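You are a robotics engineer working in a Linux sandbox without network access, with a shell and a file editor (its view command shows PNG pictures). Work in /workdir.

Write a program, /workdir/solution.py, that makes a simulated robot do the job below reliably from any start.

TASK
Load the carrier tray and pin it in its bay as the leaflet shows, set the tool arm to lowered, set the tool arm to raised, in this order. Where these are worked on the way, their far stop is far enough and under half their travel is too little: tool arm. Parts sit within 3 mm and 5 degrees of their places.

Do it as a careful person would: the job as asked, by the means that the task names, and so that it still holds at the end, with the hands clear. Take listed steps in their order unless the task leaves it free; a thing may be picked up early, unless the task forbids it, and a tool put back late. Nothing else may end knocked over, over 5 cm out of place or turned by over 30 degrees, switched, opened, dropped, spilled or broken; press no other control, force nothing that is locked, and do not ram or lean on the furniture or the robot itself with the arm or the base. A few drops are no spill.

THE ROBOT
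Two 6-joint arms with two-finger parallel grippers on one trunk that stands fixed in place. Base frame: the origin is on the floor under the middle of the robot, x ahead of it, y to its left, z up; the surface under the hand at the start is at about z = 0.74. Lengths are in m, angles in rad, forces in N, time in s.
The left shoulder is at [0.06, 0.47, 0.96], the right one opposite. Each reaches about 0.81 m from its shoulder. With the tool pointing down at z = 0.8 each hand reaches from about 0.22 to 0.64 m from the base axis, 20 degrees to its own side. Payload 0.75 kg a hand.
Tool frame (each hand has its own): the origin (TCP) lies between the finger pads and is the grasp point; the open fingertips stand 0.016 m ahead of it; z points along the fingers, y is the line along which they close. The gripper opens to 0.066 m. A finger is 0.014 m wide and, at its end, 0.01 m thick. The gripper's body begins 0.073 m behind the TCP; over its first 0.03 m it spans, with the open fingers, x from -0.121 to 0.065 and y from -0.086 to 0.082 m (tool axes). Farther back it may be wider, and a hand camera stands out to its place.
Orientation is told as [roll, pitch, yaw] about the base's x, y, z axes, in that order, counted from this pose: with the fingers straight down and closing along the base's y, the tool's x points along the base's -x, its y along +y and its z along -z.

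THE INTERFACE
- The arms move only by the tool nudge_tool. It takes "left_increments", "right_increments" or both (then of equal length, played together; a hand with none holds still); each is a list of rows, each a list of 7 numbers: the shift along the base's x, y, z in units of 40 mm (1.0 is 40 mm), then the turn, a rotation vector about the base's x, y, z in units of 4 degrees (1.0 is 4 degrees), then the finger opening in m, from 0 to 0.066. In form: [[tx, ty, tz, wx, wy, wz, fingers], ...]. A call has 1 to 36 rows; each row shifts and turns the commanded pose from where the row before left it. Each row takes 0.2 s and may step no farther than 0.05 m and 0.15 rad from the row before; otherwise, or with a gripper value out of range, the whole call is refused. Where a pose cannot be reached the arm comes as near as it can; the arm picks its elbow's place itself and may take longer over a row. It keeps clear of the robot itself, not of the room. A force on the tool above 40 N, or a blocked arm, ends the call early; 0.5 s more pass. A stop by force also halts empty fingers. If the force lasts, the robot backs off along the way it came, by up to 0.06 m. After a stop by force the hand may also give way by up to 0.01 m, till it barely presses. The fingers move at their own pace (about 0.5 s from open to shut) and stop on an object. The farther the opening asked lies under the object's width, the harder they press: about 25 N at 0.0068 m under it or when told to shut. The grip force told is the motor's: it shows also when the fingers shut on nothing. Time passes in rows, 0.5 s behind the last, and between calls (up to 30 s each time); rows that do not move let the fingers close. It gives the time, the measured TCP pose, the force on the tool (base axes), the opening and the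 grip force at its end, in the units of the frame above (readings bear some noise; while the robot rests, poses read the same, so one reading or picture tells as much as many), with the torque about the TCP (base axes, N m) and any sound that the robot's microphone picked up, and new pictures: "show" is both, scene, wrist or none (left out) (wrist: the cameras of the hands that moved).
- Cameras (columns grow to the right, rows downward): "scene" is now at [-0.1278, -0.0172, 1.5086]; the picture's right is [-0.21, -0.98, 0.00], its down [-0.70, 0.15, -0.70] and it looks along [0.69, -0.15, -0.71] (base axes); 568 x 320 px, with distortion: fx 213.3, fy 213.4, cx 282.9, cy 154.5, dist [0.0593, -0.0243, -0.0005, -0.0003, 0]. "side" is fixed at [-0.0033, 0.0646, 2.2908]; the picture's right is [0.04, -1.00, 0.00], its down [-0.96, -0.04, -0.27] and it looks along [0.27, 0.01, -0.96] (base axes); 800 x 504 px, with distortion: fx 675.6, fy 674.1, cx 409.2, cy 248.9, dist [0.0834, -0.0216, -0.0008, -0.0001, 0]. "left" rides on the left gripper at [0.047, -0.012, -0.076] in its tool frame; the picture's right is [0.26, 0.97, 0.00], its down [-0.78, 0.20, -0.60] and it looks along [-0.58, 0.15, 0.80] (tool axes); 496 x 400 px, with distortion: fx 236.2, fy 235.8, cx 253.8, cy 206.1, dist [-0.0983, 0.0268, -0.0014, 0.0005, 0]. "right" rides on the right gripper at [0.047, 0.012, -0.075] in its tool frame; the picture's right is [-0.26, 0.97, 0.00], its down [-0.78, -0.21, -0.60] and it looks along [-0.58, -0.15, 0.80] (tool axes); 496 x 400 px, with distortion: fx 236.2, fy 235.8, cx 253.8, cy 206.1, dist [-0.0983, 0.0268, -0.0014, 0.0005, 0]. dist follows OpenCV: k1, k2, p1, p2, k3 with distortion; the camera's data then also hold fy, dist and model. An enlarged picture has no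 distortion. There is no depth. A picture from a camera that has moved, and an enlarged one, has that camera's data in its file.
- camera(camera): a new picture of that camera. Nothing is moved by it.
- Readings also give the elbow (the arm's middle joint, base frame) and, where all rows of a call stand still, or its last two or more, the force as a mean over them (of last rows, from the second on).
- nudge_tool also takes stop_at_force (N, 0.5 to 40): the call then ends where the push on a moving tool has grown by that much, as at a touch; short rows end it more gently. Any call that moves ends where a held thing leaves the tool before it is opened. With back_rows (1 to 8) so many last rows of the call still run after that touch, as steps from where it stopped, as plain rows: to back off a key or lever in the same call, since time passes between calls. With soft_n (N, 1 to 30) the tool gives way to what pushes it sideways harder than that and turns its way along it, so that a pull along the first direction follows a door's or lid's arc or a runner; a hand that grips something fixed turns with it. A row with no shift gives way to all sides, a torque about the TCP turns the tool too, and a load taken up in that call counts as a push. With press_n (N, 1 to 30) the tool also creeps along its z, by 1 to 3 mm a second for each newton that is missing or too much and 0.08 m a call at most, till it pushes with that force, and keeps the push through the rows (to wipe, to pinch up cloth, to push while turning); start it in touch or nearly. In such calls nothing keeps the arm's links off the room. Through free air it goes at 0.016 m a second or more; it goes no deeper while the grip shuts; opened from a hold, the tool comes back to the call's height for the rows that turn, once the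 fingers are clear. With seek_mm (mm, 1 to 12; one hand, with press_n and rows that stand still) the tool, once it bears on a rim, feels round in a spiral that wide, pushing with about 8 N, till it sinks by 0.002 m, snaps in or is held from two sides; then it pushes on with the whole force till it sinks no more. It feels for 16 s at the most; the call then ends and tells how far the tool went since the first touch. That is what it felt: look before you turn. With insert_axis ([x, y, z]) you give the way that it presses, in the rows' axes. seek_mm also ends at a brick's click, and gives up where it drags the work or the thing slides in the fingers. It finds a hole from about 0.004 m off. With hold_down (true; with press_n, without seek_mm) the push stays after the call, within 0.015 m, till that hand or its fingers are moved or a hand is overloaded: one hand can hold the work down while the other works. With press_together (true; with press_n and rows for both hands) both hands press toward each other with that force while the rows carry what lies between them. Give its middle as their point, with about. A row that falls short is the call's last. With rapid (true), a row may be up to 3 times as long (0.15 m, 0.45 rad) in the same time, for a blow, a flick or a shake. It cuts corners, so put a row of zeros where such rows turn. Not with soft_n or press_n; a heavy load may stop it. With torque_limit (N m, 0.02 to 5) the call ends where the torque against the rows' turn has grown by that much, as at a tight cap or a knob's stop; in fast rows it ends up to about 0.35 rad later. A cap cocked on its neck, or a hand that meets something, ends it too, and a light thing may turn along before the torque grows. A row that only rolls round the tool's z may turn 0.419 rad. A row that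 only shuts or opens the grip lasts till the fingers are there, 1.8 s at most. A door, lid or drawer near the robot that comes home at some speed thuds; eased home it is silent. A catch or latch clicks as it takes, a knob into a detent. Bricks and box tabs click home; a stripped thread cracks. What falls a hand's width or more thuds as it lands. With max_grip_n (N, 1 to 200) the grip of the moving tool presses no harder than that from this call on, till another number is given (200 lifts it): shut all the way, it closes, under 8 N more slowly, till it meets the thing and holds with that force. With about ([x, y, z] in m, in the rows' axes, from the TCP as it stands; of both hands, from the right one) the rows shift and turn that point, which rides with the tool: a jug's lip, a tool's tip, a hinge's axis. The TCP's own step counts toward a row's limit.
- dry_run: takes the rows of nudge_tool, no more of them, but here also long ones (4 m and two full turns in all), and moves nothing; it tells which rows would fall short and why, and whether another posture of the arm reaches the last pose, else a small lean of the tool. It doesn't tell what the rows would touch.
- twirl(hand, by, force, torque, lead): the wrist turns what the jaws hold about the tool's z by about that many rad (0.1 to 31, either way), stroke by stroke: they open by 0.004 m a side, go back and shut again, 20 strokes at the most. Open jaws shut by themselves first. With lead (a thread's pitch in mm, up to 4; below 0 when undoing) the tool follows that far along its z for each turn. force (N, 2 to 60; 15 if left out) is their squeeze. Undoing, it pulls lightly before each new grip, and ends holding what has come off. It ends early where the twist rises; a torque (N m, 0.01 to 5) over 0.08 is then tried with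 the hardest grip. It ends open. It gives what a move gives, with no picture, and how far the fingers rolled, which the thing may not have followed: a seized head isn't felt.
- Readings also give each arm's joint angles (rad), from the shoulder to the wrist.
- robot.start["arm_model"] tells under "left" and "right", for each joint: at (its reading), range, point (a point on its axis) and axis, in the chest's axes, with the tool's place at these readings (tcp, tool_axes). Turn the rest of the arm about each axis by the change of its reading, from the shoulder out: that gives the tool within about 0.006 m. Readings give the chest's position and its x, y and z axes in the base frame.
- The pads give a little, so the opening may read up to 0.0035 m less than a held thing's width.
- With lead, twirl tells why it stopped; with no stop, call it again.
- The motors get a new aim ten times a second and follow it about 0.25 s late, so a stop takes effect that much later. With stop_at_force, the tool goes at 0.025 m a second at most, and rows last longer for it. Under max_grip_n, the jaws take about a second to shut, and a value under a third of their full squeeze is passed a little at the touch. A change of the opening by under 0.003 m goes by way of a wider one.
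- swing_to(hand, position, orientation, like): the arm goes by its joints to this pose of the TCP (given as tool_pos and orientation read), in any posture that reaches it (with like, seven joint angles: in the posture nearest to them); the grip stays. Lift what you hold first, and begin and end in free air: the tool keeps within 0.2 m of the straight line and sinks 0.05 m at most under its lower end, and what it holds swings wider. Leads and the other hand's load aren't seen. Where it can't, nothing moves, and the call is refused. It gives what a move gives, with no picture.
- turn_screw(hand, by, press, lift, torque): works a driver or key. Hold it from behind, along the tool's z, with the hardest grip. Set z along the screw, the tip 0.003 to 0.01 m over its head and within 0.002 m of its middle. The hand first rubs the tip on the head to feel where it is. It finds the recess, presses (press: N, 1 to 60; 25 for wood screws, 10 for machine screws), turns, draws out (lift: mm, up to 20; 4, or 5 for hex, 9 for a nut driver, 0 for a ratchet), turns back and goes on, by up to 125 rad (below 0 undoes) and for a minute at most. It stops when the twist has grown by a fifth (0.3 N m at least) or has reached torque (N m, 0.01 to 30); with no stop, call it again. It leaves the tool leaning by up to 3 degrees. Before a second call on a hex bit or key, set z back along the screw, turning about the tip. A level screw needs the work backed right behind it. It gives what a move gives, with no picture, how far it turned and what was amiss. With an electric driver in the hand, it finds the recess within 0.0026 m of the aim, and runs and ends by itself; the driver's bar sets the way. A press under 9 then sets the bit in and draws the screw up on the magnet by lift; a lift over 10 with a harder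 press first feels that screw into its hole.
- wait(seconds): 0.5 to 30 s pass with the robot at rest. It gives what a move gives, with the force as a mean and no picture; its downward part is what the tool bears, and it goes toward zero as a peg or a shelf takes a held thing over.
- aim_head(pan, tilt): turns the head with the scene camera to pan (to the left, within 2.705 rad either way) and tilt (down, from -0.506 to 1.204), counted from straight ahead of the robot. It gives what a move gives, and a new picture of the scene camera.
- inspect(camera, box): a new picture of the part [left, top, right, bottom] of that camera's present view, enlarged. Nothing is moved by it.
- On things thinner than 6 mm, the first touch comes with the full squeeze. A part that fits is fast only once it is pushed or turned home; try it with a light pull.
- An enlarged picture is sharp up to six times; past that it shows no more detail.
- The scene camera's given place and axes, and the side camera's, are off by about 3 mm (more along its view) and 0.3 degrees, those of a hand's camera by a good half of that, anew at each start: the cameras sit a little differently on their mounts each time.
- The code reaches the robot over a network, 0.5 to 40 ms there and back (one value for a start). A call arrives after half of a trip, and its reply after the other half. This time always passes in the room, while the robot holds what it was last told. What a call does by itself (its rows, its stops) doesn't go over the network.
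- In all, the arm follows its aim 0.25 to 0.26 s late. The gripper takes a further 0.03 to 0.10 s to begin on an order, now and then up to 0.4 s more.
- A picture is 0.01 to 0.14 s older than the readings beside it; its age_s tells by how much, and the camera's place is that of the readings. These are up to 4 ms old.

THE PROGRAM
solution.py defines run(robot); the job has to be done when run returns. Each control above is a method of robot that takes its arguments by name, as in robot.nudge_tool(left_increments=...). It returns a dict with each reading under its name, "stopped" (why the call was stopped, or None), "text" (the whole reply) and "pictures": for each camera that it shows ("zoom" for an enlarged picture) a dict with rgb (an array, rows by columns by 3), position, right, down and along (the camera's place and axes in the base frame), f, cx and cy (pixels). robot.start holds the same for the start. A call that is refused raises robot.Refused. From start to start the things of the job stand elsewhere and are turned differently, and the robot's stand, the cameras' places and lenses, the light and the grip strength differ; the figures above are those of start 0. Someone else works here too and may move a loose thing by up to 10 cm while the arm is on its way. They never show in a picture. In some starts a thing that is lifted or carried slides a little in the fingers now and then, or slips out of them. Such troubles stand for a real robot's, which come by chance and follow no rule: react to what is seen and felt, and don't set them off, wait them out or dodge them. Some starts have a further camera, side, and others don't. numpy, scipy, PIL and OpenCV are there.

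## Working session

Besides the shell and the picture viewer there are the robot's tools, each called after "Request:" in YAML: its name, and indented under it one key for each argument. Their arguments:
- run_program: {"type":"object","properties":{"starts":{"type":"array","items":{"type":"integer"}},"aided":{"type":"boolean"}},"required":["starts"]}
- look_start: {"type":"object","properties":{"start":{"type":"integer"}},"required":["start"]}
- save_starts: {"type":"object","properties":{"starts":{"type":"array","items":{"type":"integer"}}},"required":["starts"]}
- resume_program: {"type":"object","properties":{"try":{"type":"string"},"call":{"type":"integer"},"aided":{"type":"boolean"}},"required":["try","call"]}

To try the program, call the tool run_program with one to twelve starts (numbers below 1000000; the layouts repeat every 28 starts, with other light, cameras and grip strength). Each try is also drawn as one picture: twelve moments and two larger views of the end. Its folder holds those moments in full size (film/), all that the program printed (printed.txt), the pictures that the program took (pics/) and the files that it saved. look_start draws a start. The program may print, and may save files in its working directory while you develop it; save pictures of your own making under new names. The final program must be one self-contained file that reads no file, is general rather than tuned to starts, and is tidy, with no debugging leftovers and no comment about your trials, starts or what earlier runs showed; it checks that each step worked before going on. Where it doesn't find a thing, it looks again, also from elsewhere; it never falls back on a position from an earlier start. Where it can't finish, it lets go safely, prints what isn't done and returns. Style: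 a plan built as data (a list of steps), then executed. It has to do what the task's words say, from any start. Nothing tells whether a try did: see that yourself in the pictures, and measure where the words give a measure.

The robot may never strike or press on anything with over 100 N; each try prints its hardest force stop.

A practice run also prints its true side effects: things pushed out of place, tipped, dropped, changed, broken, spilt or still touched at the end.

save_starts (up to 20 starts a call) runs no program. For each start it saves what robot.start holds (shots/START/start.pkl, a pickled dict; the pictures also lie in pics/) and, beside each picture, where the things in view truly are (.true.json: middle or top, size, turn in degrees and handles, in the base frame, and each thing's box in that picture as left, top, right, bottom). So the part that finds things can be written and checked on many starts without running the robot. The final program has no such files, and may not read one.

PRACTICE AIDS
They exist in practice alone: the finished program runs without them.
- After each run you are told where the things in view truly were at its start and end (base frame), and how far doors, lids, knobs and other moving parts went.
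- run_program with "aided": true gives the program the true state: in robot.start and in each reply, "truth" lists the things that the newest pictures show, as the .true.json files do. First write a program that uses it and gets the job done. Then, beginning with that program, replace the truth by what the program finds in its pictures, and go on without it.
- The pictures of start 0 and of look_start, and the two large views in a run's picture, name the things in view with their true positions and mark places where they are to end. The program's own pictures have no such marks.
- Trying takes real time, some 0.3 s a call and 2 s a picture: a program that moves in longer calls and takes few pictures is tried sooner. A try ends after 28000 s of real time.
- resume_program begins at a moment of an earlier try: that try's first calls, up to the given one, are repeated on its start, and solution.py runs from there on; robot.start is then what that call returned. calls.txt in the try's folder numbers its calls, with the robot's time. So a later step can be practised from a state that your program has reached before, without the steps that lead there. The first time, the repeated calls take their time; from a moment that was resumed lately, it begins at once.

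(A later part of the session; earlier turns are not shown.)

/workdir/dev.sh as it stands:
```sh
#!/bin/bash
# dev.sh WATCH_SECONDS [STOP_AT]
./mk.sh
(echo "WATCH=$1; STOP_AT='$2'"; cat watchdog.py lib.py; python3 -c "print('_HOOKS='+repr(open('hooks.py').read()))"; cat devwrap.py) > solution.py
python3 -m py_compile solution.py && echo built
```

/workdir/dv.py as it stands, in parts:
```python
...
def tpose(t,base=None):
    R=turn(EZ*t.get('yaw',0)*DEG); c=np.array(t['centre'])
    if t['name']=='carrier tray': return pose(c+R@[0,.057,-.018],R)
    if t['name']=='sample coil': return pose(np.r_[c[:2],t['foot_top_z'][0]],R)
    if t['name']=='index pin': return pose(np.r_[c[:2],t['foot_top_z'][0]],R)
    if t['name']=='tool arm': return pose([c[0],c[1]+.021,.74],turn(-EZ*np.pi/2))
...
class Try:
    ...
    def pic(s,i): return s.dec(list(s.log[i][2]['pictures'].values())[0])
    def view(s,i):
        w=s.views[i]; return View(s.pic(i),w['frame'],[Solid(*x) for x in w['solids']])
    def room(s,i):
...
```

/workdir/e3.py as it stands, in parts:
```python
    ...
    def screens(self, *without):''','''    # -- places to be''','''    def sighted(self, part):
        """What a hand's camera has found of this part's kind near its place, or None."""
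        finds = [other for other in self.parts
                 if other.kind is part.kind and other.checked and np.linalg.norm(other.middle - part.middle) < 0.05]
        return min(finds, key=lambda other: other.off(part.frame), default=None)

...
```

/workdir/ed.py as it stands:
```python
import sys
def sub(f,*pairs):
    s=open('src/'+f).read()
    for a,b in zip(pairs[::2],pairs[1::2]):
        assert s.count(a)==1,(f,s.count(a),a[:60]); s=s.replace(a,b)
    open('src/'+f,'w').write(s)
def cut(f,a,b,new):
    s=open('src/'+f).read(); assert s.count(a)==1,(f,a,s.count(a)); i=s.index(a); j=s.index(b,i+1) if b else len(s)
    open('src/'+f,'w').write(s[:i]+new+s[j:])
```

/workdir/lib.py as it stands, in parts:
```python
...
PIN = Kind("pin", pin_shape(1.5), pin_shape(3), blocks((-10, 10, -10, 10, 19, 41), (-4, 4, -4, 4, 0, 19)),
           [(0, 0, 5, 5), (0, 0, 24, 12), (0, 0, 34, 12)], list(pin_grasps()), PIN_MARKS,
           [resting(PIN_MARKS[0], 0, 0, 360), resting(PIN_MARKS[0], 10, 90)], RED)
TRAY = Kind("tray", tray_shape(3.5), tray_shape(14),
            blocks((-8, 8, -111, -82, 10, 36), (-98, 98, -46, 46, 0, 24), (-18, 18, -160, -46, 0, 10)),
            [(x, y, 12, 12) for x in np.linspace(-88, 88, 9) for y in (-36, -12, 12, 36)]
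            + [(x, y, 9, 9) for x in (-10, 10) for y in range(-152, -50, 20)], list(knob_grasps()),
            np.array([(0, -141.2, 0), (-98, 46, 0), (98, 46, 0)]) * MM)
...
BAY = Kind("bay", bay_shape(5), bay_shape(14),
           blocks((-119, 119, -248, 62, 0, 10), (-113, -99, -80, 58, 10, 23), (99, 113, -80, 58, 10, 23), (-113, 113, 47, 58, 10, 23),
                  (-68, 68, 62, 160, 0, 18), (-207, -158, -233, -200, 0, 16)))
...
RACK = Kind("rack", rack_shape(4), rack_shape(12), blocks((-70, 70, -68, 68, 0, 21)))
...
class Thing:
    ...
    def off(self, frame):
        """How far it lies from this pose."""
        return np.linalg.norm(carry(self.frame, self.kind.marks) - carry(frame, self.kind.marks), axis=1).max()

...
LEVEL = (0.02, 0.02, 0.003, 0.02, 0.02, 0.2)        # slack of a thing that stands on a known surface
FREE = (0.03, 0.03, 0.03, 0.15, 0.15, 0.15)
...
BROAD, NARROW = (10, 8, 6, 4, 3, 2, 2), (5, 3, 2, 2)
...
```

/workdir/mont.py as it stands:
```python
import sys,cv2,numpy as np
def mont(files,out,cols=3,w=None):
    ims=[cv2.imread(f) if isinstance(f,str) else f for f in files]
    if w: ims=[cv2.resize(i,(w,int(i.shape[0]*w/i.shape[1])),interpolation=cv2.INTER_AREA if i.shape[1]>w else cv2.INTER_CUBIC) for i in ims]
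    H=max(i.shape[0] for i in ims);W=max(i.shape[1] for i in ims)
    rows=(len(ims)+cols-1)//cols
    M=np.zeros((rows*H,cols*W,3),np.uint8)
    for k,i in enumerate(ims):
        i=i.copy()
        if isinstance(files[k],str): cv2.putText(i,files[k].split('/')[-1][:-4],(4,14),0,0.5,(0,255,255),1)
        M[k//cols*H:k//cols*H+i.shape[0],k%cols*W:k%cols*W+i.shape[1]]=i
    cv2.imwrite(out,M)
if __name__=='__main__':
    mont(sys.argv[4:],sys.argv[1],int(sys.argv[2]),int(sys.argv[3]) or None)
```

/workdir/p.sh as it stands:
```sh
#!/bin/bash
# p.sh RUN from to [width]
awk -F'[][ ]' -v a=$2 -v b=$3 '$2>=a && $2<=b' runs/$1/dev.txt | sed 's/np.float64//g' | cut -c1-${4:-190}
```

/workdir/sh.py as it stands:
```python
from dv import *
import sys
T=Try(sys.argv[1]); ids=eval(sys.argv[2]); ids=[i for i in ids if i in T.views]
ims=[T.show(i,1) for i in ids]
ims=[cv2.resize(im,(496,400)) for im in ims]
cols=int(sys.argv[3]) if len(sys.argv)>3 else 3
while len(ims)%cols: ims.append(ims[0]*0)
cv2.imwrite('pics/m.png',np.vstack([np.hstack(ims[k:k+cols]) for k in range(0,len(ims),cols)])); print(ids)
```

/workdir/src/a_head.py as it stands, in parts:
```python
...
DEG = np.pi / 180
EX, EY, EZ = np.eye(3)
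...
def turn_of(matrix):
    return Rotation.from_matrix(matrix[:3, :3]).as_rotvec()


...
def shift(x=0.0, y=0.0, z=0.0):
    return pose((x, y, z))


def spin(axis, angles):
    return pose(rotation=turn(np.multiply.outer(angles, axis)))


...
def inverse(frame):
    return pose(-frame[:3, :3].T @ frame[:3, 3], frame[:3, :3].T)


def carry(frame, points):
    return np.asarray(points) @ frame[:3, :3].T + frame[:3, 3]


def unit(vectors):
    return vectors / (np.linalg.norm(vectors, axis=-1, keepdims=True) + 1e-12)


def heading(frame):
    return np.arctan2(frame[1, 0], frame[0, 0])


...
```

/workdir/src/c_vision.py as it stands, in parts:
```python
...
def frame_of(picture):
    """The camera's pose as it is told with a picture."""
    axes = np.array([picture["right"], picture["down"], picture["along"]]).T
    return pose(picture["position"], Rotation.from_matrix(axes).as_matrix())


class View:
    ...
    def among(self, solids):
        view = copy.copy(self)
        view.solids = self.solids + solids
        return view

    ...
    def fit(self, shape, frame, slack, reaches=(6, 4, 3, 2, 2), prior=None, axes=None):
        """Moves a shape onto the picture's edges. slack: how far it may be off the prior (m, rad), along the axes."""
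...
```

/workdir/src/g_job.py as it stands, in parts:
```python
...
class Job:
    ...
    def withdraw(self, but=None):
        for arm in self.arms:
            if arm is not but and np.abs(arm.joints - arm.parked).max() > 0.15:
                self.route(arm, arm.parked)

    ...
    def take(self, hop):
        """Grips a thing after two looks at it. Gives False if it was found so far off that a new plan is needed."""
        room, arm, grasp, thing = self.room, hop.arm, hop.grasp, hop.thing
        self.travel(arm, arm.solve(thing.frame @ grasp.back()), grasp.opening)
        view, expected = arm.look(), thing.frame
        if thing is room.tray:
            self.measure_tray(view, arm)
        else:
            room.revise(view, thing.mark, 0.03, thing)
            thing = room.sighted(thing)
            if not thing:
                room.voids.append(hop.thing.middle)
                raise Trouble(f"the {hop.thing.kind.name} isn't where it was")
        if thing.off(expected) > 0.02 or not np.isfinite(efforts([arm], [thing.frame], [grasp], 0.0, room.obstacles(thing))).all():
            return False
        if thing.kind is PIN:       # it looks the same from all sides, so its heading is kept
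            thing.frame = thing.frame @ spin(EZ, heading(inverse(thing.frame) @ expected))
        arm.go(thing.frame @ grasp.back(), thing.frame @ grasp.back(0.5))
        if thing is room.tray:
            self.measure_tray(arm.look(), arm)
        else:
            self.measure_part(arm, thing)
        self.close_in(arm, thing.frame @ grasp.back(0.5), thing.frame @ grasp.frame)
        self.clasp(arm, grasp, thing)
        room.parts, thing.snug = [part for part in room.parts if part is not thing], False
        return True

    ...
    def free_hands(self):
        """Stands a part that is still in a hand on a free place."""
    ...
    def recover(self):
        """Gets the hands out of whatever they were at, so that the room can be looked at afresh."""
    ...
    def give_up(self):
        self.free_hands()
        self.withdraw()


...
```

```bash
cd /workdir; cat > e4.py <<'EOF'
from ed import *
sub('g_job.py','''        if thing.kind is PIN:       # it looks the same from all sides, so its heading is kept
            thing.frame = thing.frame @ spin(EZ, heading(inverse(thing.frame) @ expected))
''','',
'''        if thing.off(expected) > 0.02''','''        if thing.kind is PIN:       # it looks the same from all sides, so its heading is kept
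            thing.frame = thing.frame @ spin(EZ, heading(inverse(thing.frame) @ expected))
        if thing.off(expected) > 0.02''',
'''        self.free_hands()
        self.withdraw()
''','''        if self.room.tray:
            self.recover()
            self.free_hands()
            self.withdraw()
''')
EOF
python3 e4.py; ./dev.sh 3000
```

```text
built
```

Request:
run_program:
  starts: [0,1,5,7]
  aided: true

```text
start 0: the program ran to its end; ended at 1455 s after 517 calls; force stops 0; side effects: none; picture: runs/017_start0/film.png
truly, at the start (base frame, m): carrier tray middle [0.461, 0.252, 0.758], turned 53.0 degrees; sample coil middle [0.231, -0.066, 0.773], turned -58.0 degrees; sample coil middle [0.468, -0.073, 0.783], turned -144.0 degrees; sample coil middle [0.447, -0.013, 0.783], turned -119.0 degrees; sample coil middle [0.353, 0.065, 0.783], turned -164.0 degrees; sample coil middle [0.35, -0.423, 0.773], turned -104.0 degrees; sample coil middle [0.36, -0.013, 0.783], turned 82.0 degrees; index pin middle [0.282, 0.123, 0.76], turned -147.0 degrees; tool arm middle [0.505, -0.021, 0.981], slid to 0.0 (shut 0.0, open 0.08); fourth feeler middle [0.483, 0.041, 0.913], slid to -0.0 (shut 0.0, open 0.007)
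truly, at the end (base frame, m): carrier tray middle [0.449, -0.001, 0.768], turned -90.0 degrees; sample coil middle [0.528, 0.06, 0.795], turned -90.0 degrees; sample coil middle [0.528, -0.001, 0.795], turned -90.0 degrees; sample coil middle [0.484, 0.061, 0.795], turned -90.0 degrees; sample coil middle [0.528, -0.062, 0.795], turned -90.0 degrees; sample coil middle [0.484, 0.0, 0.795], turned -90.0 degrees; sample coil middle [0.484, -0.062, 0.795], turned -90.0 degrees; index pin middle [0.259, -0.201, 0.76], turned -58.0 degrees; tool arm middle [0.505, -0.021, 0.981], slid to -0.0 (shut 0.0, open 0.08)
truly, parts that move: tool arm slides from 0 (shut) to 80 (open) mm: 0 at the start, 0 to 0.1 on the way, -0 at the end; fourth feeler slides from 0 (shut) to 7 (open) mm: -0 at the start, -0 to -0 on the way, -0 at the end; fifth feeler slides from 0 (shut) to 7 (open) mm: -0 at the start, -0 to -0 on the way, -0 at the end; sixth feeler slides from 0 (shut) to 7 (open) mm: -0 at the start, -0 to -0 on the way, -0 at the end; first feeler slides from 0 (shut) to 7 (open) mm: -0 at the start, -0 to -0 on the way, -0 at the end; third feeler slides from 0 (shut) to 7 (open) mm: -0 at the start, -0 to -0 on the way, -0 at the end; second feeler slides from 0 (shut) to 7 (open) mm: -0 at the start, -0 to -0 on the way, -0 at the end
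slide the tray home: the tray isn't where it was
slide the tray home: the tray isn't where it was
slide the tray home: the tray isn't where it was
slide the tray home: the tray isn't where it was
slide the tray home: the tray isn't where it was
load coil 6: the blue coil isn't where it was
slide the tray home: the tray isn't where it was
Not done: slide the tray home, pin the tray, lower the tool arm, raise the tool arm, withdraw and check
calls 518 real 1797 cpu 536

start 1: the program did not end by itself; ended at 2484 s after 1038 calls; force stops 0; side effects: none; picture: runs/017_start1/film.png
truly, at the start (base frame, m): carrier tray middle [0.462, 0.179, 0.758], turned -166.0 degrees; sample coil middle [0.323, -0.13, 0.783], turned -129.0 degrees; sample coil middle [0.259, -0.201, 0.783], turned 50.0 degrees; sample coil middle [0.283, -0.266, 0.773], turned 6.0 degrees; sample coil middle [0.486, -0.425, 0.773], turned 37.0 degrees; sample coil middle [0.46, -0.268, 0.773], turned -14.0 degrees; sample coil middle [0.539, -0.297, 0.773], turned -93.0 degrees; index pin middle [0.268, 0.025, 0.76], turned 126.0 degrees; tool arm middle [0.505, -0.121, 0.981], slid to 0.0 (shut 0.0, open 0.08)
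truly, at the end (base frame, m): carrier tray middle [0.449, -0.099, 0.768], turned -90.0 degrees; sample coil middle [0.528, -0.038, 0.795], turned -89.0 degrees; sample coil middle [0.528, -0.099, 0.795], turned -89.0 degrees; sample coil middle [0.484, -0.038, 0.795], turned -89.0 degrees; sample coil middle [0.528, -0.159, 0.795], turned -90.0 degrees; sample coil middle [0.484, -0.099, 0.795], turned -89.0 degrees; sample coil middle [0.484, -0.16, 0.795], turned -89.0 degrees; index pin middle [0.264, -0.299, 0.76], turned -171.0 degrees; tool arm middle [0.505, -0.121, 0.981], slid to 0.0 (shut 0.0, open 0.08)
truly, parts that move: tool arm slides from 0 (shut) to 80 (open) mm: 0 at the start, 0 to 0 on the way, 0 at the end; fourth feeler slides from 0 (shut) to 7 (open) mm: -0 at the start, -0 to -0 on the way, -0 at the end; fifth feeler slides from 0 (shut) to 7 (open) mm: -0 at the start, -0 to -0 on the way, -0 at the end; first feeler slides from 0 (shut) to 7 (open) mm: -0 at the start, -0 to -0 on the way, -0 at the end; sixth feeler slides from 0 (shut) to 7 (open) mm: -0 at the start, -0 to -0 on the way, -0 at the end; third feeler slides from 0 (shut) to 7 (open) mm: -0 at the start, -0 to -0 on the way, -0 at the end; second feeler slides from 0 (shut) to 7 (open) mm: -0 at the start, -0 to -0 on the way, -0 at the end
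slide the tray home: the tray isn't where it was
WATCHDOG
Current thread 0x00007fbca364b6c0 (most recent call first):
  File "solution.py", line 5 in _bark

Thread 0x00007fbcaa0a4780 (most recent call first):
  File "solution.py", line 430 in search
  File "solution.py", line 1228 in candidates
  File "solution.py", line 1269 in survey
  File "<string>", line 7 in w
  File "solution.py", line 1403 in gaze
  File "solution.py", line 1456 in survey
  File "<string>", line 19 in act
  File "solution.py", line 1929 in attempt
  File "solution.py", line 1943 in run
  File "solution.py", line 1977 in run
  File "<frozen runpy>", line 88 in _run_code
  File "<frozen runpy>", line 203 in _run_module_as_main

start 5: the program ran to its end; ended at 953 s after 330 calls; force stops 0; side effects: none; picture: runs/017_start5/film.png
truly, at the start (base frame, m): carrier tray middle [0.454, 0.314, 0.758], turned -78.0 degrees; sample coil middle [0.491, -0.278, 0.773], turned 157.0 degrees; sample coil middle [0.344, -0.146, 0.773], turned -116.0 degrees; sample coil middle [0.43, 0.046, 0.783], turned -168.0 degrees; sample coil middle [0.333, 0.02, 0.783], turned -173.0 degrees; sample coil middle [0.412, -0.051, 0.783], turned 123.0 degrees; sample coil middle [0.46, -0.176, 0.773], turned -43.0 degrees; index pin middle [0.387, 0.163, 0.76], turned 41.0 degrees; tool arm middle [0.505, -0.021, 0.981], slid to 0.0 (shut 0.0, open 0.08)
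truly, at the end (base frame, m): carrier tray middle [0.454, 0.314, 0.758], turned -79.0 degrees; sample coil middle [0.52, 0.389, 0.785], turned -78.0 degrees; sample coil middle [0.5, 0.262, 0.785], turned -79.0 degrees; sample coil middle [0.476, 0.38, 0.785], turned -79.0 degrees; sample coil middle [0.543, 0.269, 0.785], turned -79.0 degrees; sample coil middle [0.319, -0.05, 0.757], turned 32.0 degrees; sample coil middle [0.532, 0.329, 0.785], turned -79.0 degrees; index pin middle [0.387, 0.163, 0.76], turned 41.0 degrees; tool arm middle [0.505, -0.021, 0.981], slid to 0.0 (shut 0.0, open 0.08)
truly, parts that move: tool arm slides from 0 (shut) to 80 (open) mm: 0 at the start, 0 to 0 on the way, 0 at the end; fourth feeler slides from 0 (shut) to 7 (open) mm: -0 at the start, -0 to -0 on the way, -0 at the end; first feeler slides from 0 (shut) to 7 (open) mm: -0 at the start, -0 to -0 on the way, -0 at the end; sixth feeler slides from 0 (shut) to 7 (open) mm: -0 at the start, -0 to -0 on the way, -0 at the end; fifth feeler slides from 0 (shut) to 7 (open) mm: -0 at the start, -0 to -0 on the way, -0 at the end; third feeler slides from 0 (shut) to 7 (open) mm: -0 at the start, -0 to -0 on the way, -0 at the end; second feeler slides from 0 (shut) to 7 (open) mm: -0 at the start, -0 to -0 on the way, -0 at the end
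load coil 5: the red coil isn't where it was
load coil 6: there is no way to get at the red coil
load coil 6: there is no way to get at the red coil
load coil 6: there is no way to get at the red coil
load coil 6: there is no way to get at the red coil
load coil 6: there is no way to get at the red coil
load coil 6: there is no way to get at the red coil
Not done: load coil 6, clear the tray's way, bring the tray to the bay, check the load, slide the tray home, pin the tray, lower the tool arm, raise the tool arm, withdraw and check
calls 331 real 1231 cpu 365

start 7: the program ran to its end; ended at 1585 s after 557 calls; force stops 0; side effects: none; picture: runs/017_start7/film.png
truly, at the start (base frame, m): carrier tray middle [0.505, 0.3, 0.758], turned 31.0 degrees; sample coil middle [0.469, 0.006, 0.783], turned -151.0 degrees; sample coil middle [0.239, -0.348, 0.773], turned 96.0 degrees; sample coil middle [0.457, -0.169, 0.747], turned 138.0 degrees; sample coil middle [0.342, -0.164, 0.773], turned -72.0 degrees; sample coil middle [0.587, -0.164, 0.773], turned 6.0 degrees; sample coil middle [0.386, -0.053, 0.783], turned 13.0 degrees; index pin middle [0.304, 0.233, 0.76], turned -169.0 degrees; tool arm middle [0.505, -0.021, 0.981], slid to 0.0 (shut 0.0, open 0.08); fourth feeler middle [0.483, 0.042, 0.913], slid to -0.0 (shut 0.0, open 0.007); fifth feeler middle [0.483, -0.019, 0.913], slid to -0.0 (shut 0.0, open 0.007)
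truly, at the end (base frame, m): carrier tray middle [0.318, -0.001, 0.768], turned -90.0 degrees; sample coil middle [0.353, 0.0, 0.795], turned -89.0 degrees; sample coil middle [0.353, -0.061, 0.795], turned -90.0 degrees; sample coil middle [0.397, -0.062, 0.795], turned -90.0 degrees; sample coil middle [0.353, 0.061, 0.795], turned -90.0 degrees; sample coil middle [0.397, 0.06, 0.795], turned -91.0 degrees; sample coil middle [0.397, -0.002, 0.795], turned -90.0 degrees; index pin middle [0.304, 0.233, 0.76], turned -169.0 degrees; tool arm middle [0.505, -0.021, 0.981], slid to 0.0 (shut 0.0, open 0.08)
truly, parts that move: tool arm slides from 0 (shut) to 80 (open) mm: 0 at the start, 0 to 0 on the way, 0 at the end; fourth feeler slides from 0 (shut) to 7 (open) mm: -0 at the start, -0 to -0 on the way, -0 at the end; fifth feeler slides from 0 (shut) to 7 (open) mm: -0 at the start, -0 to -0 on the way, -0 at the end; first feeler slides from 0 (shut) to 7 (open) mm: -0 at the start, -0 to -0 on the way, -0 at the end; sixth feeler slides from 0 (shut) to 7 (open) mm: -0 at the start, -0 to -0 on the way, -0 at the end; third feeler slides from 0 (shut) to 7 (open) mm: -0 at the start, -0 to -0 on the way, -0 at the end; second feeler slides from 0 (shut) to 7 (open) mm: -0 at the start, -0 to -0 on the way, -0 at the end
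load coil 1: the black coil doesn't sit right
load coil 1: the black coil isn't where it was
load coil 6: the red coil doesn't sit right
load coil 6: the black coil isn't where it was
slide the tray home: the tray isn't where it was
slide the tray home: the tray isn't where it was
slide the tray home: the tray isn't where it was
slide the tray home: the tray isn't where it was
slide the tray home: the tray isn't where it was
slide the tray home: the tray isn't where it was
Not done: slide the tray home, pin the tray, lower the tool arm, raise the tool arm, withdraw and check
calls 558 real 1891 cpu 579
```

```bash
cd /workdir; grep -n "STEP\|TROUBLE" runs/017_start0/dev.txt | tail -32 | cut -c1-110 | head -12; grep -n "bring the tray" runs/017_start[017]/dev.txt; awk '/STEP check the load/{f=1} f{print; n++} n>42{exit}' runs/017_start0/dev.txt | sed 's/np.float64//g' | cut -c1-170
```

```text
195:[211 738s] STEP load coil 5 6
226:[238 808s] STEP load coil 6 6
244:[258 863s] STEP load coil 6 6
293:[298 947s] STEP clear the tray's way 6
310:[318 1000s] STEP bring the tray to the bay 6
326:[338 1069s] STEP check the load 6
329:[350 1138s] STEP slide the tray home 6
346:[369 1182s] STEP survey the bench 6
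349:[381 1246s] STEP slide the tray home 6
350:[384 1254s] TROUBLE the tray isn't where it was
351:[384 1254s] STEP survey the bench 6
354:[396 1312s] STEP slide the tray home 5
runs/017_start0/dev.txt:310:[318 1000s] STEP bring the tray to the bay 6
runs/017_start1/dev.txt:298:[326 991s] STEP bring the tray to the bay 6
runs/017_start7/dev.txt:398:[437 1417s] STEP bring the tray to the bay 6
[338 1069s] STEP check the load 6
[342 1081s]   tray [376.7 1.9 750.0|-0.0 -0.0 -90.6] in bay [-0.8 -133.9 10.0|0.0 0.0 -0.6]
[350 1138s]   parts [('bla', 0.86, 'cs', [354, -67, 792], 0), ('blu', 0.85, 'cs', [398, -67, 792], 0), ('red', 0.84, 'cs', [355, -6, 792], 0), ('blu', 0.82, 'cs', [355, 5
[350 1138s] STEP slide the tray home 6
[353 1146s]     tray 0.58 0.28 moved [-0.8 0.9 3.1|-0.1 -0.0 0.5]
[354 1147s]     go miss [-0.4 -2.1 -2.6] [-0.7  0.1 -0.1] F [ -3.6 -10.9   1.2]
[355 1148s]     tray 0.6 0.25 moved [1.6 -0.1 -0.4|-0.1 -0.1 -1.0]
[356 1150s]     go miss [ 1.  -0.6  1.3] [ 0.1  0.2 -0.2] F [ -4.5 -11.5   2.2]
[357 1151s]     approach miss [ 0.7 -1.1  1.1] joints [-0.5 -5.7  7.1 -5.4 -4.5 -2.2]
[358 1153s]   grip (0.0, 0.0) gap 29.5
[359 1155s]     hold 0.58 0.25 moved [-0.4 0.8 -0.3|-0.3 -0.6 -0.2] vs grasp [-0.6 0.1 -1.6|-0.4 -0.4 -0.2]
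[360 1157s]     go miss [-0.5  0.4 -0.4] [-0.5  0.4 -0.2] F [ 5.9 13.6 -5.1]
[361 1158s]     hold 0.58 0.25 moved [0.0 0.0 0.0|0.0 0.0 0.0] vs grasp [-0.6 0.1 -1.6|-0.4 -0.4 -0.2]
[362 1165s]     go miss [-1.2  1.4 -0.4] [-0.1  0.7 -0.1] F [-10.5 -15.    4.5]
[363 1166s]     hold 0.5 0.24 moved [0.0 0.0 0.0|0.0 0.0 0.0] vs grasp [-0.6 0.1 -1.6|-0.4 -0.4 -0.2]
[364 1173s]     go miss [-2.3  1.2 -0.5] [-0.2  0.5  0.3] F [-13.  -14.1   5.2]
[365 1175s]     hold 0.48 0.25 moved [0.0 0.0 0.0|0.0 0.0 0.0] vs grasp [-0.6 0.1 -1.6|-0.4 -0.4 -0.2]
[366 1178s]     go miss [-7.4  1.5 -0.7] [-0.7  0.8  0.4] F [-18.8 -20.1   5.8]
[368 1180s]   grip (0.046, 0.046) gap 45.4
[369 1182s]     go miss [0.3 1.8 0.3] [ 0.1 -0.   0.8] F [ 9.5 12.7 -3.7]
[369 1182s] STEP survey the bench 6
[373 1198s]   tray [503.9 1.9 750.0|0.0 0.0 -90.0] in bay [-0.6 -6.7 10.0|0.0 0.0 -0.0]
[381 1246s]   parts [('bla', 0.86, 'cs', [482, -67, 792], 0), ('blu', 0.85, 'cs', [526, -67, 792], 0), ('red', 0.84, 'cs', [482, -6, 792], 0), ('red', 0.8, 'cs', [526, 55
[381 1246s] STEP slide the tray home 6
[384 1254s] TROUBLE the tray isn't where it was
[384 1254s] STEP survey the bench 6
[388 1266s]   tray [503.9 1.9 750.0|0.0 0.0 -90.0] in bay [-0.6 -6.7 10.0|0.0 0.0 -0.0]
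[396 1312s]   parts [('bla', 0.86, 'cs', [482, -67, 792], 0), ('blu', 0.85, 'cs', [526, -67, 792], 0), ('red', 0.84, 'cs', [482, -6, 792], 0), ('red', 0.8, 'cs', [526, 55
[396 1312s] STEP slide the tray home 5
[399 1320s] TROUBLE the tray isn't where it was
[399 1320s] STEP survey the bench 6
[403 1331s]   tray [503.9 1.9 750.0|0.0 0.0 -90.0] in bay [-0.6 -6.7 10.0|0.0 0.0 -0.0]
[411 1376s]   parts [('bla', 0.86, 'cs', [482, -67, 792], 0), ('blu', 0.85, 'cs', [526, -67, 792], 0), ('red', 0.84, 'cs', [482, -6, 792], 0), ('red', 0.8, 'cs', [526, 55
[411 1376s] STEP slide the tray home 4
[414 1384s] TROUBLE the tray isn't where it was
[414 1384s] STEP survey the bench 6
[418 1396s]   tray [503.9 1.9 750.0|0.0 0.0 -90.0] in bay [-0.6 -6.7 10.0|0.0 0.0 -0.0]
[426 1441s]   parts [('bla', 0.86, 'cs', [482, -67, 792], 0), ('blu', 0.85, 'cs', [526, -67, 792], 0), ('red', 0.84, 'cs', [482, -6, 792], 0), ('red', 0.8, 'cs', [526, 55
[426 1441s] STEP slide the tray home 3
[429 1449s] TROUBLE the tray isn't where it was
[429 1449s] STEP survey the bench 6
[433 1460s]   tray [504.0 1.9 750.0|0.0 0.0 -90.0] in bay [-0.6 -6.6 10.0|0.0 0.0 -0.0]
[441 1503s]   parts [('bla', 0.86, 'cs', [482, -67, 792], 0), ('blu', 0.85, 'cs', [526, -67, 792], 0), ('red', 0.84, 'cs', [482, -6, 792], 0), ('red', 0.8, 'cs', [526, 55
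```

```bash
cd /workdir; cat > t40.py <<'EOF'
from dv import *
import sys
for d in sys.argv[1:]:
    T=Try(d); i=sorted(T.views); tr=[t for t in T.log[0][2]['truth'] if t['name']=='tool arm'][0]; B=tpose(tr)
    o=[]
    for k in (i[3],i[-1]):
        R=T.room(k)
        if R.bay: D=inverse(B)@R.bay.frame; o.append((D[:2,3]*1e3).round(1))
        if R.rack: D=inverse(B)@R.rack.frame; o.append((D[:2,3]*1e3).round(1))
    t0=[t for t in T.log[0][2]['truth'] if t['name']=='carrier tray'][0]
    k=[k for k in i if T.room(k).parts][0]; R=T.room(k)
    print(d,*o,'tray',(B[:3,:3].T@(R.tray.frame[:3,3]-tpose(t0)[:3,3])*1e3).round(1))
EOF
timeout 300 python3 t40.py 017_start0 017_start1 017_start5 017_start7 015_start0 015_start1 015_start4 015_start9; grep "note bay" runs/017_start0/dev.txt runs/017_start1/dev.txt | cut -c1-120; grep -m2 "errors" runs/017_start0/dev.txt | cut -c1-300
rm -f pics/m.png; timeout 100 python3 sh.py 017_start0 "[352,364,372,383]" 2
```

```text
017_start0 [-5.8 11.7] [ 255.2 -149.4] [-1.3  5.6] [ 259.6 -152.4] tray [-1.6  1.7  0. ]
017_start1 [8.2 7.1] [ 267.8 -155. ] [4.1 0.9] [ 264.7 -157.7] tray [ 3.2 -3.4  0. ]
017_start5 [1.1 1.7] [ 261.9 -160. ] [ 0.3 -1.3] [ 260.6 -160.5] tray [ 1.1 -5.5  0. ]
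017_start7 [2.4 5.1] [ 263.8 -154.4] [2.9 3.8] [ 263.8 -153.8] tray [ 5.3 -3.7  0. ]
015_start0 [-5.8 11. ] [ 255.4 -148.9] [-1.3  5.9] [ 259.9 -151.8] tray [-1.5  2.   0. ]
015_start1 [8.1 6.8] [ 268.3 -154.5] [3.9 0.9] [ 264.5 -157.3] tray [ 3.  -3.3  0. ]
015_start4 [3.3 3.7] [ 264.8 -157. ] [ 2.1 -0.1] [ 262.7 -158.9] tray [ 3.3 -4.5  0. ]
015_start9 [-1.6  2.8] [ 259.9 -157.7] [1.7 1.7] [ 262.6 -155.5] tray [ 2.  -3.7  0. ]
runs/017_start0/dev.txt:[5 9s]   note bay 0.77 1.0 moved [-0.0 0.7 -0.7|0.1 0.1 0.0]
runs/017_start0/dev.txt:[19 60s]   note bay 0.71 0.76 moved [-0.8 -4.4 -3.0|1.3 0.3 -0.1]
runs/017_start0/dev.txt:[29 100s]   note bay 0.8 0.79 moved [0.3 0.8 -1.5|1.0 0.7 0.2]
runs/017_start0/dev.txt:[43 164s]   note bay 0.75 0.72 moved [1.2 -1.9 -0.9|0.5 -0.6 0.0]
runs/017_start0/dev.txt:[52 208s]   note bay 0.77 0.75 moved [-0.2 -0.0 0.1|0.1 -0.1 -0.2]
runs/017_start1/dev.txt:[5 7s]   note bay 0.75 1.0 moved [0.0 0.3 -0.4|0.0 -0.1 0.0]
runs/017_start1/dev.txt:[21 67s]   note bay 0.78 0.81 moved [-0.9 -4.7 -1.9|0.4 0.2 0.2]
runs/017_start1/dev.txt:[28 95s]   note bay 0.75 0.74 moved [-2.8 2.0 -2.8|0.3 0.2 0.2]
runs/017_start1/dev.txt:[43 159s]   note bay 0.83 0.69 moved [-1.1 -2.5 -1.0|0.2 0.5 0.5]
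runs/017_start1/dev.txt:[53 203s]   note bay 0.71 0.84 moved [1.9 1.6 0.9|0.1 0.3 -0.2]
[29 102s]   errors [-12.1  -7.9  -1.9  51.8   2.9  31.7   2.9   4.2   0.1  -0.4  -0.2  -1.2  -4.    0.2   0.1] [-0.7 -1.   9.3 -4.9  1.6 -0.4] misfits [3.2 0.5 0.8 1.7 2.  1.2 2.9 0.6 1.1 2.4]
[52 211s]   errors [-27.8  -4.7   6.1  94.4   9.7  50.2   6.8  -3.8   2.4   0.1   1.2   1.5  -0.4  -1.7  -1. ] [-2.  -0.3  9.3 -4.7  1.7 -0.6] misfits [3.3 0.6 0.7 1.7 2.  1.3 2.9 0.7 1.1 2.4 1.  1.1 1.2 1.5 0.7 0.5 0.6]
[352, 364, 372, 383]
```

View /workdir/pics/m.png

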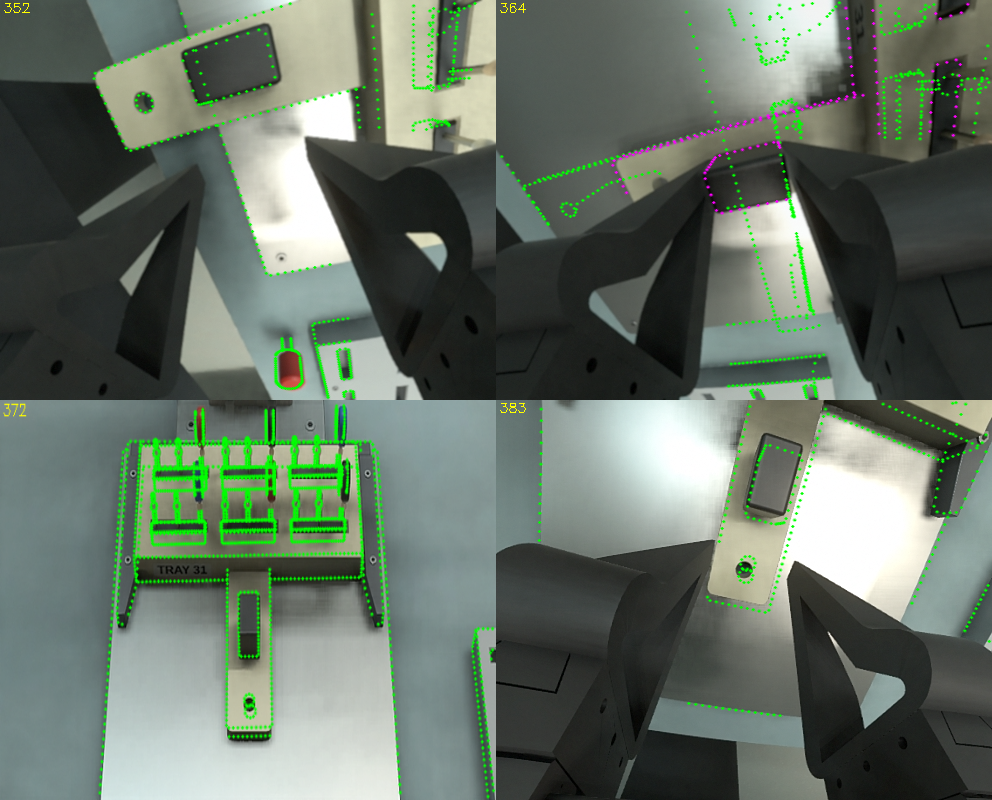

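```bash
cd /workdir; cat > t41.py <<'EOF'
from dv import *
import sys
for d in sys.argv[1:]:
    T=Try(d); ids=sorted(T.views); tr=T.log[0][2]['truth']; B=tpose([t for t in tr if t['name']=='tool arm'][0]); T0=tpose([t for t in tr if t['name']=='carrier tray'][0])
    R=T.room(ids[-1]); print(d,'head',(R.head.errors*1e3).round(1))
    for i in ids[:9]:
        if T.views[i]['eye']!='scene': continue
        v=T.view(i); v.frame=frame_of(T.pic(i))
        if v.focal[0]<300: continue
        for name,k,F in (('bay',BAY,B),('rack',RACK,B@shift(.2605,-.159)),('tray',TRAY,T0)):
            m=v.fit(k.shape,F,LEVEL,(14,10,8,6,4,3,2,2))
            if m.score>.6 and m.seen>.9:
                m=v.fit(k.shape,m.frame,FREE,NARROW); c=carry(m.frame,k.shape.middle); t=carry(F,k.shape.middle); s=unit(t-v.frame[:3,3]); side=unit(np.cross(s,EZ)); up=np.cross(side,s)
                print('   ',i,name,round(m.score,2),'along,side,up',np.array([(c-t)@a*1e3 for a in (s,side,up)]).round(1),'sd',np.sqrt(s@m.doubt[:3,:3]@s*1e6).round(1),'rot',(turn_of(m.frame@inverse(F))/DEG).round(1))
EOF
timeout 300 python3 t41.py 017_start0 017_start1 017_start5 017_start7 015_start4 015_start9
cat > t42.py <<'EOF'
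from dv import *
T=Try('017_start0'); v=T.view(372); R=T.room(372)
m=v.among(R.screens(R.bay)).fit(BAY.shape,R.bay.frame,LEVEL,BROAD); t=v.fit(TRAY.shape,R.tray.frame,LEVEL,BROAD)
print(m.score,m.frame[:3,3]*1e3,R.bay.frame[:3,3]*1e3,t.score,t.frame[:3,3]*1e3,R.tray.frame[:3,3]*1e3)
EOF
python3 t42.py
```

```text
017_start0 head [-2.  -0.3  9.3 -4.7  1.7 -0.6]
    4 bay 0.76 along,side,up [17.9 -5.6  2.3] sd 0.8 rot [ 0.2 -0.6  0.1]
    4 tray 0.92 along,side,up [ 6.2 -3.2  1.6] sd 1.5 rot [ 0.2 -0.1 -0.1]
    5 rack 0.92 along,side,up [11.7 -9.1 -0.5] sd 1.0 rot [ 0.2 -0.2  0.1]
    9 tray 0.92 along,side,up [ 9.  -3.1  1.3] sd 0.9 rot [ 0.3 -0.1 -0.1]
017_start1 head [-1.3  1.3  0.3  1.   2.5  2. ]
    4 bay 0.75 along,side,up [7.9 6.3 4.8] sd 0.9 rot [-0.4 -0.6 -0.3]
    4 tray 0.89 along,side,up [-7.5  6.2  1.5] sd 1.6 rot [-0.2  0.3 -0.1]
    5 rack 0.92 along,side,up [3.6 3.4 6.7] sd 1.0 rot [-0.2 -0.3 -0.2]
    9 tray 0.9 along,side,up [-3.8  6.3  1.2] sd 0.9 rot [-0.1  0.2 -0.1]
017_start5 head [ 2.2  1.1 -0.6  0.1  3.2 -0.7]
    4 bay 0.82 along,side,up [2.6 0.9 0.2] sd 0.8 rot [-0.1 -0.8 -0.1]
    5 rack 0.92 along,side,up [-1.7  1.8  0.8] sd 0.8 rot [-0.1 -0.3 -0.1]
    9 tray 0.92 along,side,up [-6.7 -1.3 -1.6] sd 0.8 rot [-0.2 -0.  -0.7]
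017_start7 head [-0.1  1.7  0.5 -2.3 -1.8 -1.1]
    4 bay 0.8 along,side,up [8.4 2.6 0.5] sd 0.8 rot [ 0.2 -0.1  0.1]
    4 tray 0.88 along,side,up [-7.3  1.8 -2.4] sd 1.8 rot [-0.2  0.2  0.2]
    5 rack 0.93 along,side,up [5.6 0.7 3.1] sd 1.0 rot [-0.2  0.1  0.1]
    9 tray 0.9 along,side,up [-7.4  1.5 -2.8] sd 1.0 rot [-0.4  0.3  0.1]
015_start4 head [-1.   0.9 -1.3  1.3  0.6 -0.4]
    4 bay 0.76 along,side,up [4.1 3.6 1.1] sd 0.8 rot [-0.5 -0.3  0. ]
    5 rack 0.92 along,side,up [0.7 3.2 3.7] sd 0.8 rot [-0.2 -0.2 -0.1]
    7 tray 0.93 along,side,up [-6.6  2.3 -1.4] sd 0.8 rot [-0.4  0.1 -0.2]
015_start9 head [-0.1  1.2  2.9 -4.8 -2.5 -0.6]
    4 bay 0.78 along,side,up [ 8.7 -1.  -2.9] sd 0.8 rot [ 0.6 -0.1  0.2]
    5 rack 0.92 along,side,up [ 4.7 -1.  -2. ] sd 0.9 rot [0.2 0.2 0.1]
    7 tray 0.91 along,side,up [-2.7 -3.7 -3.5] sd 1.0 rot [ 0.2  0.1 -0.5]
0.7727216012018336 [510.74   0.53 738.73] [510.62   1.34 740.  ] 0.8202802376882175 [503.74   1.89 756.04] [508.64   3.13 751.  ]
```

```bash
cd /workdir; grep -n "TROUBLE" runs/017_start[57]/dev.txt | cut -c1-120 | head -9; echo; awk '/STEP load coil 1/{f=1} f{print; n++} n>34{exit}' runs/017_start7/dev.txt | sed 's/np.float64//g' | cut -c1-200
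```

```text
runs/017_start5/dev.txt:193:[214 701s] TROUBLE the red coil isn't where it was
runs/017_start5/dev.txt:242:[270 887s] TROUBLE there is no way to get at the red coil
runs/017_start5/dev.txt:247:[281 941s] TROUBLE there is no way to get at the red coil
runs/017_start5/dev.txt:252:[291 996s] TROUBLE there is no way to get at the red coil
runs/017_start5/dev.txt:257:[301 1054s] TROUBLE there is no way to get at the red coil
runs/017_start5/dev.txt:262:[311 1116s] TROUBLE there is no way to get at the red coil
runs/017_start5/dev.txt:267:[321 1172s] TROUBLE there is no way to get at the red coil
runs/017_start7/dev.txt:73:[103 393s] TROUBLE the black coil doesn't sit right
runs/017_start7/dev.txt:82:[118 468s] TROUBLE the black coil isn't where it was

[65 298s] STEP load coil 1 6
[65 302s]   hop black coil right relay 3.9 from [240.2 -353.8 739.4|0.3 0.2 96.4] to [298.9 -83.2 750.0|0.0 0.0 30.0] lean 0 w 0.0065 gc 0.33
[67 314s]   parts [('blu', 0.86, '', [346, -175, 770], 0), ('pin', 0.85, '', [305, 231, 764], 0), ('bla', 0.85, '', [395, -55, 779], 0), ('red', 0.85, '', [597, -167, 770], 1), ('red', 0.82, '', [464,
[68 316s]     go miss [0.4 1.3 1. ] [ 0.2 -0.2 -0.1] F [0.5 1.1 5. ]
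[69 319s]     measure black coil 0.74 1.0 moved [0.1 -0.3 0.6|-0.1 -0.0 -0.1]
[70 321s]     go miss [-0.3  0.1 -0.1] [-0.1  0.2  0.5] F [1.4 1.8 4.2]
[71 322s]   grip (0.0, 0.0) gap 5.5
[72 324s]     go miss [ 0.8 -0.9 -0.1] [-0.2 -0.2 -0.3] F [ 0.2 -1.3 -7.2]
[73 325s]     hold 0.89 0.72 moved [-0.3 -0.1 -4.8|-0.3 0.2 0.5] vs grasp [-0.2 -0.8 -4.5|-0.5 0.1 0.3]
[75 333s]     hold 0.83 0.72 moved [-0.4 -0.8 -1.7|-0.7 0.2 -0.1] vs grasp [-0.6 -1.6 -6.1|-1.3 0.3 0.2]
[76 335s]     go miss [ 0.6 -1.2 -0.1] [ 0.  -0.2 -0.1] F [1.3 2.  3. ]
[77 336s]     go miss [-0.5  0.   2.4] [ 0.1 -0.   0.2] F [0.3 1.3 7.2]
[79 338s]   grip (0.022, 0.022) gap 21.7
[80 339s]     go miss [-0.5 -0.8 -2. ] [-0.4  0.2 -0. ] F [-0.8 -0.8 -3.9]
[80 339s] STEP load coil 1 6
[80 341s]   hop black coil left final 0.2 from [299.3 -84.3 750.0|0.0 0.0 30.0] to [535.6 356.1 752.0|0.0 0.0 31.1] lean 15 w 0.0065 gc 0.17
[84 355s]   parts [('blu', 0.86, '', [346, -175, 770], 0), ('pin', 0.85, '', [305, 231, 764], 0), ('bla', 0.85, '', [395, -55, 779], 0), ('red', 0.85, '', [597, -167, 770], 1), ('red', 0.82, '', [464,
[85 357s]     go miss [1.7 0.6 1.6] [-0.  -0.4 -0.4] F [-6.8 12.7  0.8]
[86 358s]     measure black coil 0.79 1.0 moved [0.2 0.3 1.6|-0.1 -0.0 -0.1]
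[87 360s]     go miss [-0.6 -0.4  0.2] [-0.2  0.5 -0. ] F [-6.9 12.8  1.5]
[88 361s]   grip (0.0, 0.0) gap 5.7
[89 363s]     go miss [-0.8  0.1 -2.3] [ 0.3  0.1 -0.4] F [-0.9  2.6 -5.6]
[90 364s]     hold 0.84 0.83 moved [-0.7 -1.3 -0.2|-0.7 0.6 0.1] vs grasp [-0.1 0.3 -0.9|-0.5 0.2 0.1]
[93 377s]     hold 0.83 0.84 moved [-0.0 -0.1 -1.8|-0.2 0.3 0.1] vs grasp [-0.2 0.2 -2.7|-0.7 0.5 0.2]
[93 378s]     tray 0.87 0.49 moved [3.0 -1.4 -0.1|-0.4 -0.2 -0.1]
[93 378s]       load in tray [57.1 -20.3 56.2|0.2 0.3 -0.3]
[94 379s]     go miss [0.1 0.3 0. ] [ 0.2  0.2 -0. ] F [ 2.5 -1.4  3.2]
[95 381s]     hold 0.67 0.84 moved [0.4 0.3 0.4|0.4 -0.2 -0.0] vs grasp [0.2 0.5 -2.3|-0.3 0.3 0.1]
[95 381s]     tray 0.67 0.32 moved [0.3 -0.0 -0.1|0.8 0.2 -0.0]
[95 381s]       load in tray [61.0 -20.7 33.0|-0.1 -0.3 -0.0]
[96 383s]     approach miss [-0.1 -0.  -0.2] joints [-0.6 -1.1  3.3  3.  -4.1 -4.3]
[97 385s]     hold 0.69 0.84 moved [0.0 0.1 0.1|0.1 -0.1 -0.0] vs grasp [0.3 0.6 -2.2|-0.2 0.2 0.1]
[97 385s]     tray 0.7 0.32 moved [-0.2 0.1 -0.0|0.0 0.0 -0.0]
[97 385s]       load in tray [61.1 -22.1 29.0|-0.1 -0.2 -0.1]
[98 387s]     go miss [ 0.   0.5 -0.3] [ 0.2 -0.  -0.1] F [1.1 1.  3.4]
```

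```bash
cd /workdir; cat > q.sh <<'EOF'
#!/bin/bash
# q.sh RUN from to : compact log
./p.sh $1 $2 $3 ${4:-130} | grep -v "parts \[" | grep -v "go miss" 
EOF
chmod +x q.sh; ./p.sh 017_start7 98 118 140 | grep -v "parts \["; grep -n "TROUBLE" runs/017_start7/dev.txt | sed -n 3,5p | cut -c1-100; grep "hop\|TROUB" runs/017_start5/dev.txt | cut -c1-170 | head -14
```

```text
[98 387s]     go miss [ 0.   0.5 -0.3] [ 0.2 -0.  -0.1] F [1.1 1.  3.4]
[99 388s]     go miss [ 0.8 -0.1  2.1] [-0.  -0.2 -0.1] F [2.8 0.  6.3]
[101 390s]   grip (0.022, 0.022) gap 22.5
[102 391s]     go miss [ 0.1 -0.4  0.3] [ 0.1 -0.   0.2] F [-0.2 -0.4 -5.6]
[103 393s]     tray 0.73 0.3 moved [0.2 -0.2 0.0|0.1 -0.1 -0.0]
[103 393s]     socket 0.39 0.81 moved [-0.4 0.5 0.4|4.0 1.0 -0.6]
[103 393s]     snug True 0.38
[103 393s] TROUBLE the black coil doesn't sit right
[103 393s] STEP survey the bench 6
[106 402s]   tray [472.1 343.6 740.0|0.0 0.0 31.0] in bay [-346.6 -36.2 0.0|0.0 0.0 121.0]
[114 450s] STEP find all parts 3
[116 460s] STEP load coil 1 5
[116 460s]   hop black coil left final 0.2 from [512.9 394.0 752.0|-0.0 -0.0 -149.0] to [535.6 356.1 752.0|0.0 0.0 31.0] lean 15 w 0.0065 gc
[118 468s] TROUBLE the black coil isn't where it was
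[118 468s] STEP survey the bench 6
297:[339 1089s] TROUBLE the red coil doesn't sit right
335:[379 1249s] TROUBLE the black coil isn't where it was
419:[471 1528s] TROUBLE the tray isn't where it was
[62 295s]   hop blue coil left final 0.2 from [328.7 20.5 749.6|-0.7 -0.1 -173.7] to [537.8 269.4 752.0|0.0 0.0 -78.7] lean 15 w 0.0065 gc 0.17
[83 343s]   hop blue coil left final 2.5 from [425.7 45.3 750.0|-0.5 -0.9 -168.6] to [471.9 380.2 752.5|-0.4 0.4 -78.6] lean 30 w 0.0065 gc 0.67
[103 394s]   hop black coil right relay 3.5 from [340.2 -147.2 738.9|-0.0 -0.5 -115.8] to [333.5 -80.0 750.0|0.0 0.0 30.0] lean 15 w 0.0065 gc 0.17
[120 445s]   hop black coil left final 0.2 from [334.4 -78.4 750.0|0.0 0.0 30.0] to [495.4 260.4 752.3|-0.0 -0.1 -78.5] lean 15 w 0.0065 gc 0.17
[149 523s]   hop black coil right relay 7.3 from [455.3 -177.4 740.1|-0.1 0.1 -43.0] to [293.5 -79.9 750.0|0.0 0.0 30.0] lean 55 w 0.0065 gc 1.5
[165 564s]   hop black coil left final 1.9 from [295.7 -79.2 750.0|0.0 0.0 30.0] to [527.0 328.1 752.4|0.9 -0.4 -78.9] lean 15 w 0.0065 gc 0.17
[192 629s]   hop red coil right relay 6.0 from [408.5 -51.1 749.0|0.6 -0.2 122.8] to [333.5 -80.0 750.0|0.0 0.0 30.0] lean 30 w 0.0065 gc 0.67
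[209 681s]   hop red coil left final 1.9 from [334.8 -80.2 750.0|0.0 0.0 30.0] to [483.4 319.7 752.4|0.4 -0.2 -78.8] lean 15 w 0.0065 gc 0.17
[214 701s] TROUBLE the red coil isn't where it was
[228 775s]   hop red coil right relay 5.6 from [486.7 -280.6 738.6|1.1 0.4 156.5] to [373.7 -0.1 750.0|-0.0 -0.0 -150.0] lean 0 w 0.0065 gc 0.33
[246 828s]   hop red coil left final 1.9 from [372.9 0.7 750.0|-0.0 -0.0 -150.0] to [513.7 388.6 752.0|0.0 0.0 -78.9] lean 15 w 0.0065 gc 0.17
[270 887s] TROUBLE there is no way to get at the red coil
[281 941s] TROUBLE there is no way to get at the red coil
[291 996s] TROUBLE there is no way to get at the red coil
```

```bash
cd /workdir; ./p.sh 017_start5 192 213 150 | grep -v "parts \["; rm -f pics/m.png; timeout 100 python3 sh.py 017_start5 "[202,204,213]" 3; cp pics/m.png pics/a.png; timeout 100 python3 sh.py 017_start7 "[96,102,470]" 3; python3 -c "
import cv2,numpy as np
a,b=cv2.imread('pics/a.png'),cv2.imread('pics/m.png'); w=max(a.shape[1],b.shape[1]); cv2.imwrite('pics/m.png',np.vstack([np.pad(x,((0,0),(0,w-x.shape[1]),(0,0))) for x in (a,b)]))"
```

```text
[192 625s]     tray 0.8 0.41 moved [-0.0 0.2 0.0|0.1 0.1 0.0]
[192 625s]     socket 0.67 0.84 moved [0.1 -0.1 -0.1|-0.0 -0.1 -0.1]
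[192 625s]     snug True 0.67
[192 625s] STEP load coil 5 6
[192 629s]   hop red coil right relay 6.0 from [408.5 -51.1 749.0|0.6 -0.2 122.8] to [333.5 -80.0 750.0|0.0 0.0 30.0] lean 30 w 0.0065 gc 0.67
[196 648s]     go miss [ 0.1 -1.8 -2. ] [-0.4  0.2  0.1] F [-5.3 -7.   3.5]
[197 653s]     measure red coil 0.74 1.0 moved [0.4 1.8 2.9|0.4 -0.2 0.3]
[198 656s]     go miss [-1.3 -1.9 -0.1] [-0.1  0.1 -0.6] F [-5.2 -6.3  3.5]
[199 657s]     approach miss [ 0.4 -0.5 -0.1] joints [ -2.3  -0.1  -0.5   8.7   0.4 -10. ]
[200 659s]   grip (0.0, 0.0) gap 5.8
[201 660s]     go miss [-1.4  1.2 -0.8] [ 0.3  0.4 -0.1] F [-0.4 -0.9 -5.4]
[202 662s]     hold 0.77 0.82 moved [-1.0 -1.6 0.0|-0.8 0.4 0.1] vs grasp [0.2 -0.1 0.2|-0.7 0.3 0.0]
[204 672s]     hold 0.87 0.83 moved [-0.3 -0.5 -0.5|-0.2 0.2 -0.1] vs grasp [-0.1 -0.6 -0.3|-0.9 0.5 -0.1]
[205 674s]     go miss [ 0.3 -0.1  0.6] [-0.2 -0.2  0.2] F [1.8 3.  2.9]
[206 676s]     go miss [0.5 0.2 2.3] [-0.  -0.   0.2] F [-0.3  1.8  6.7]
[208 678s]   grip (0.022, 0.022) gap 21.4
[209 680s]     go miss [-0.8  0.6 -1.6] [0.3 0.1 0.4] F [-5.  -8.6  0.8]
[209 680s] STEP load coil 5 6
[209 681s]   hop red coil left final 1.9 from [334.8 -80.2 750.0|0.0 0.0 30.0] to [483.4 319.7 752.4|0.4 -0.2 -78.8] lean 15 w 0.0065 gc 0.17
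[213]
[96, 102, 470]
```

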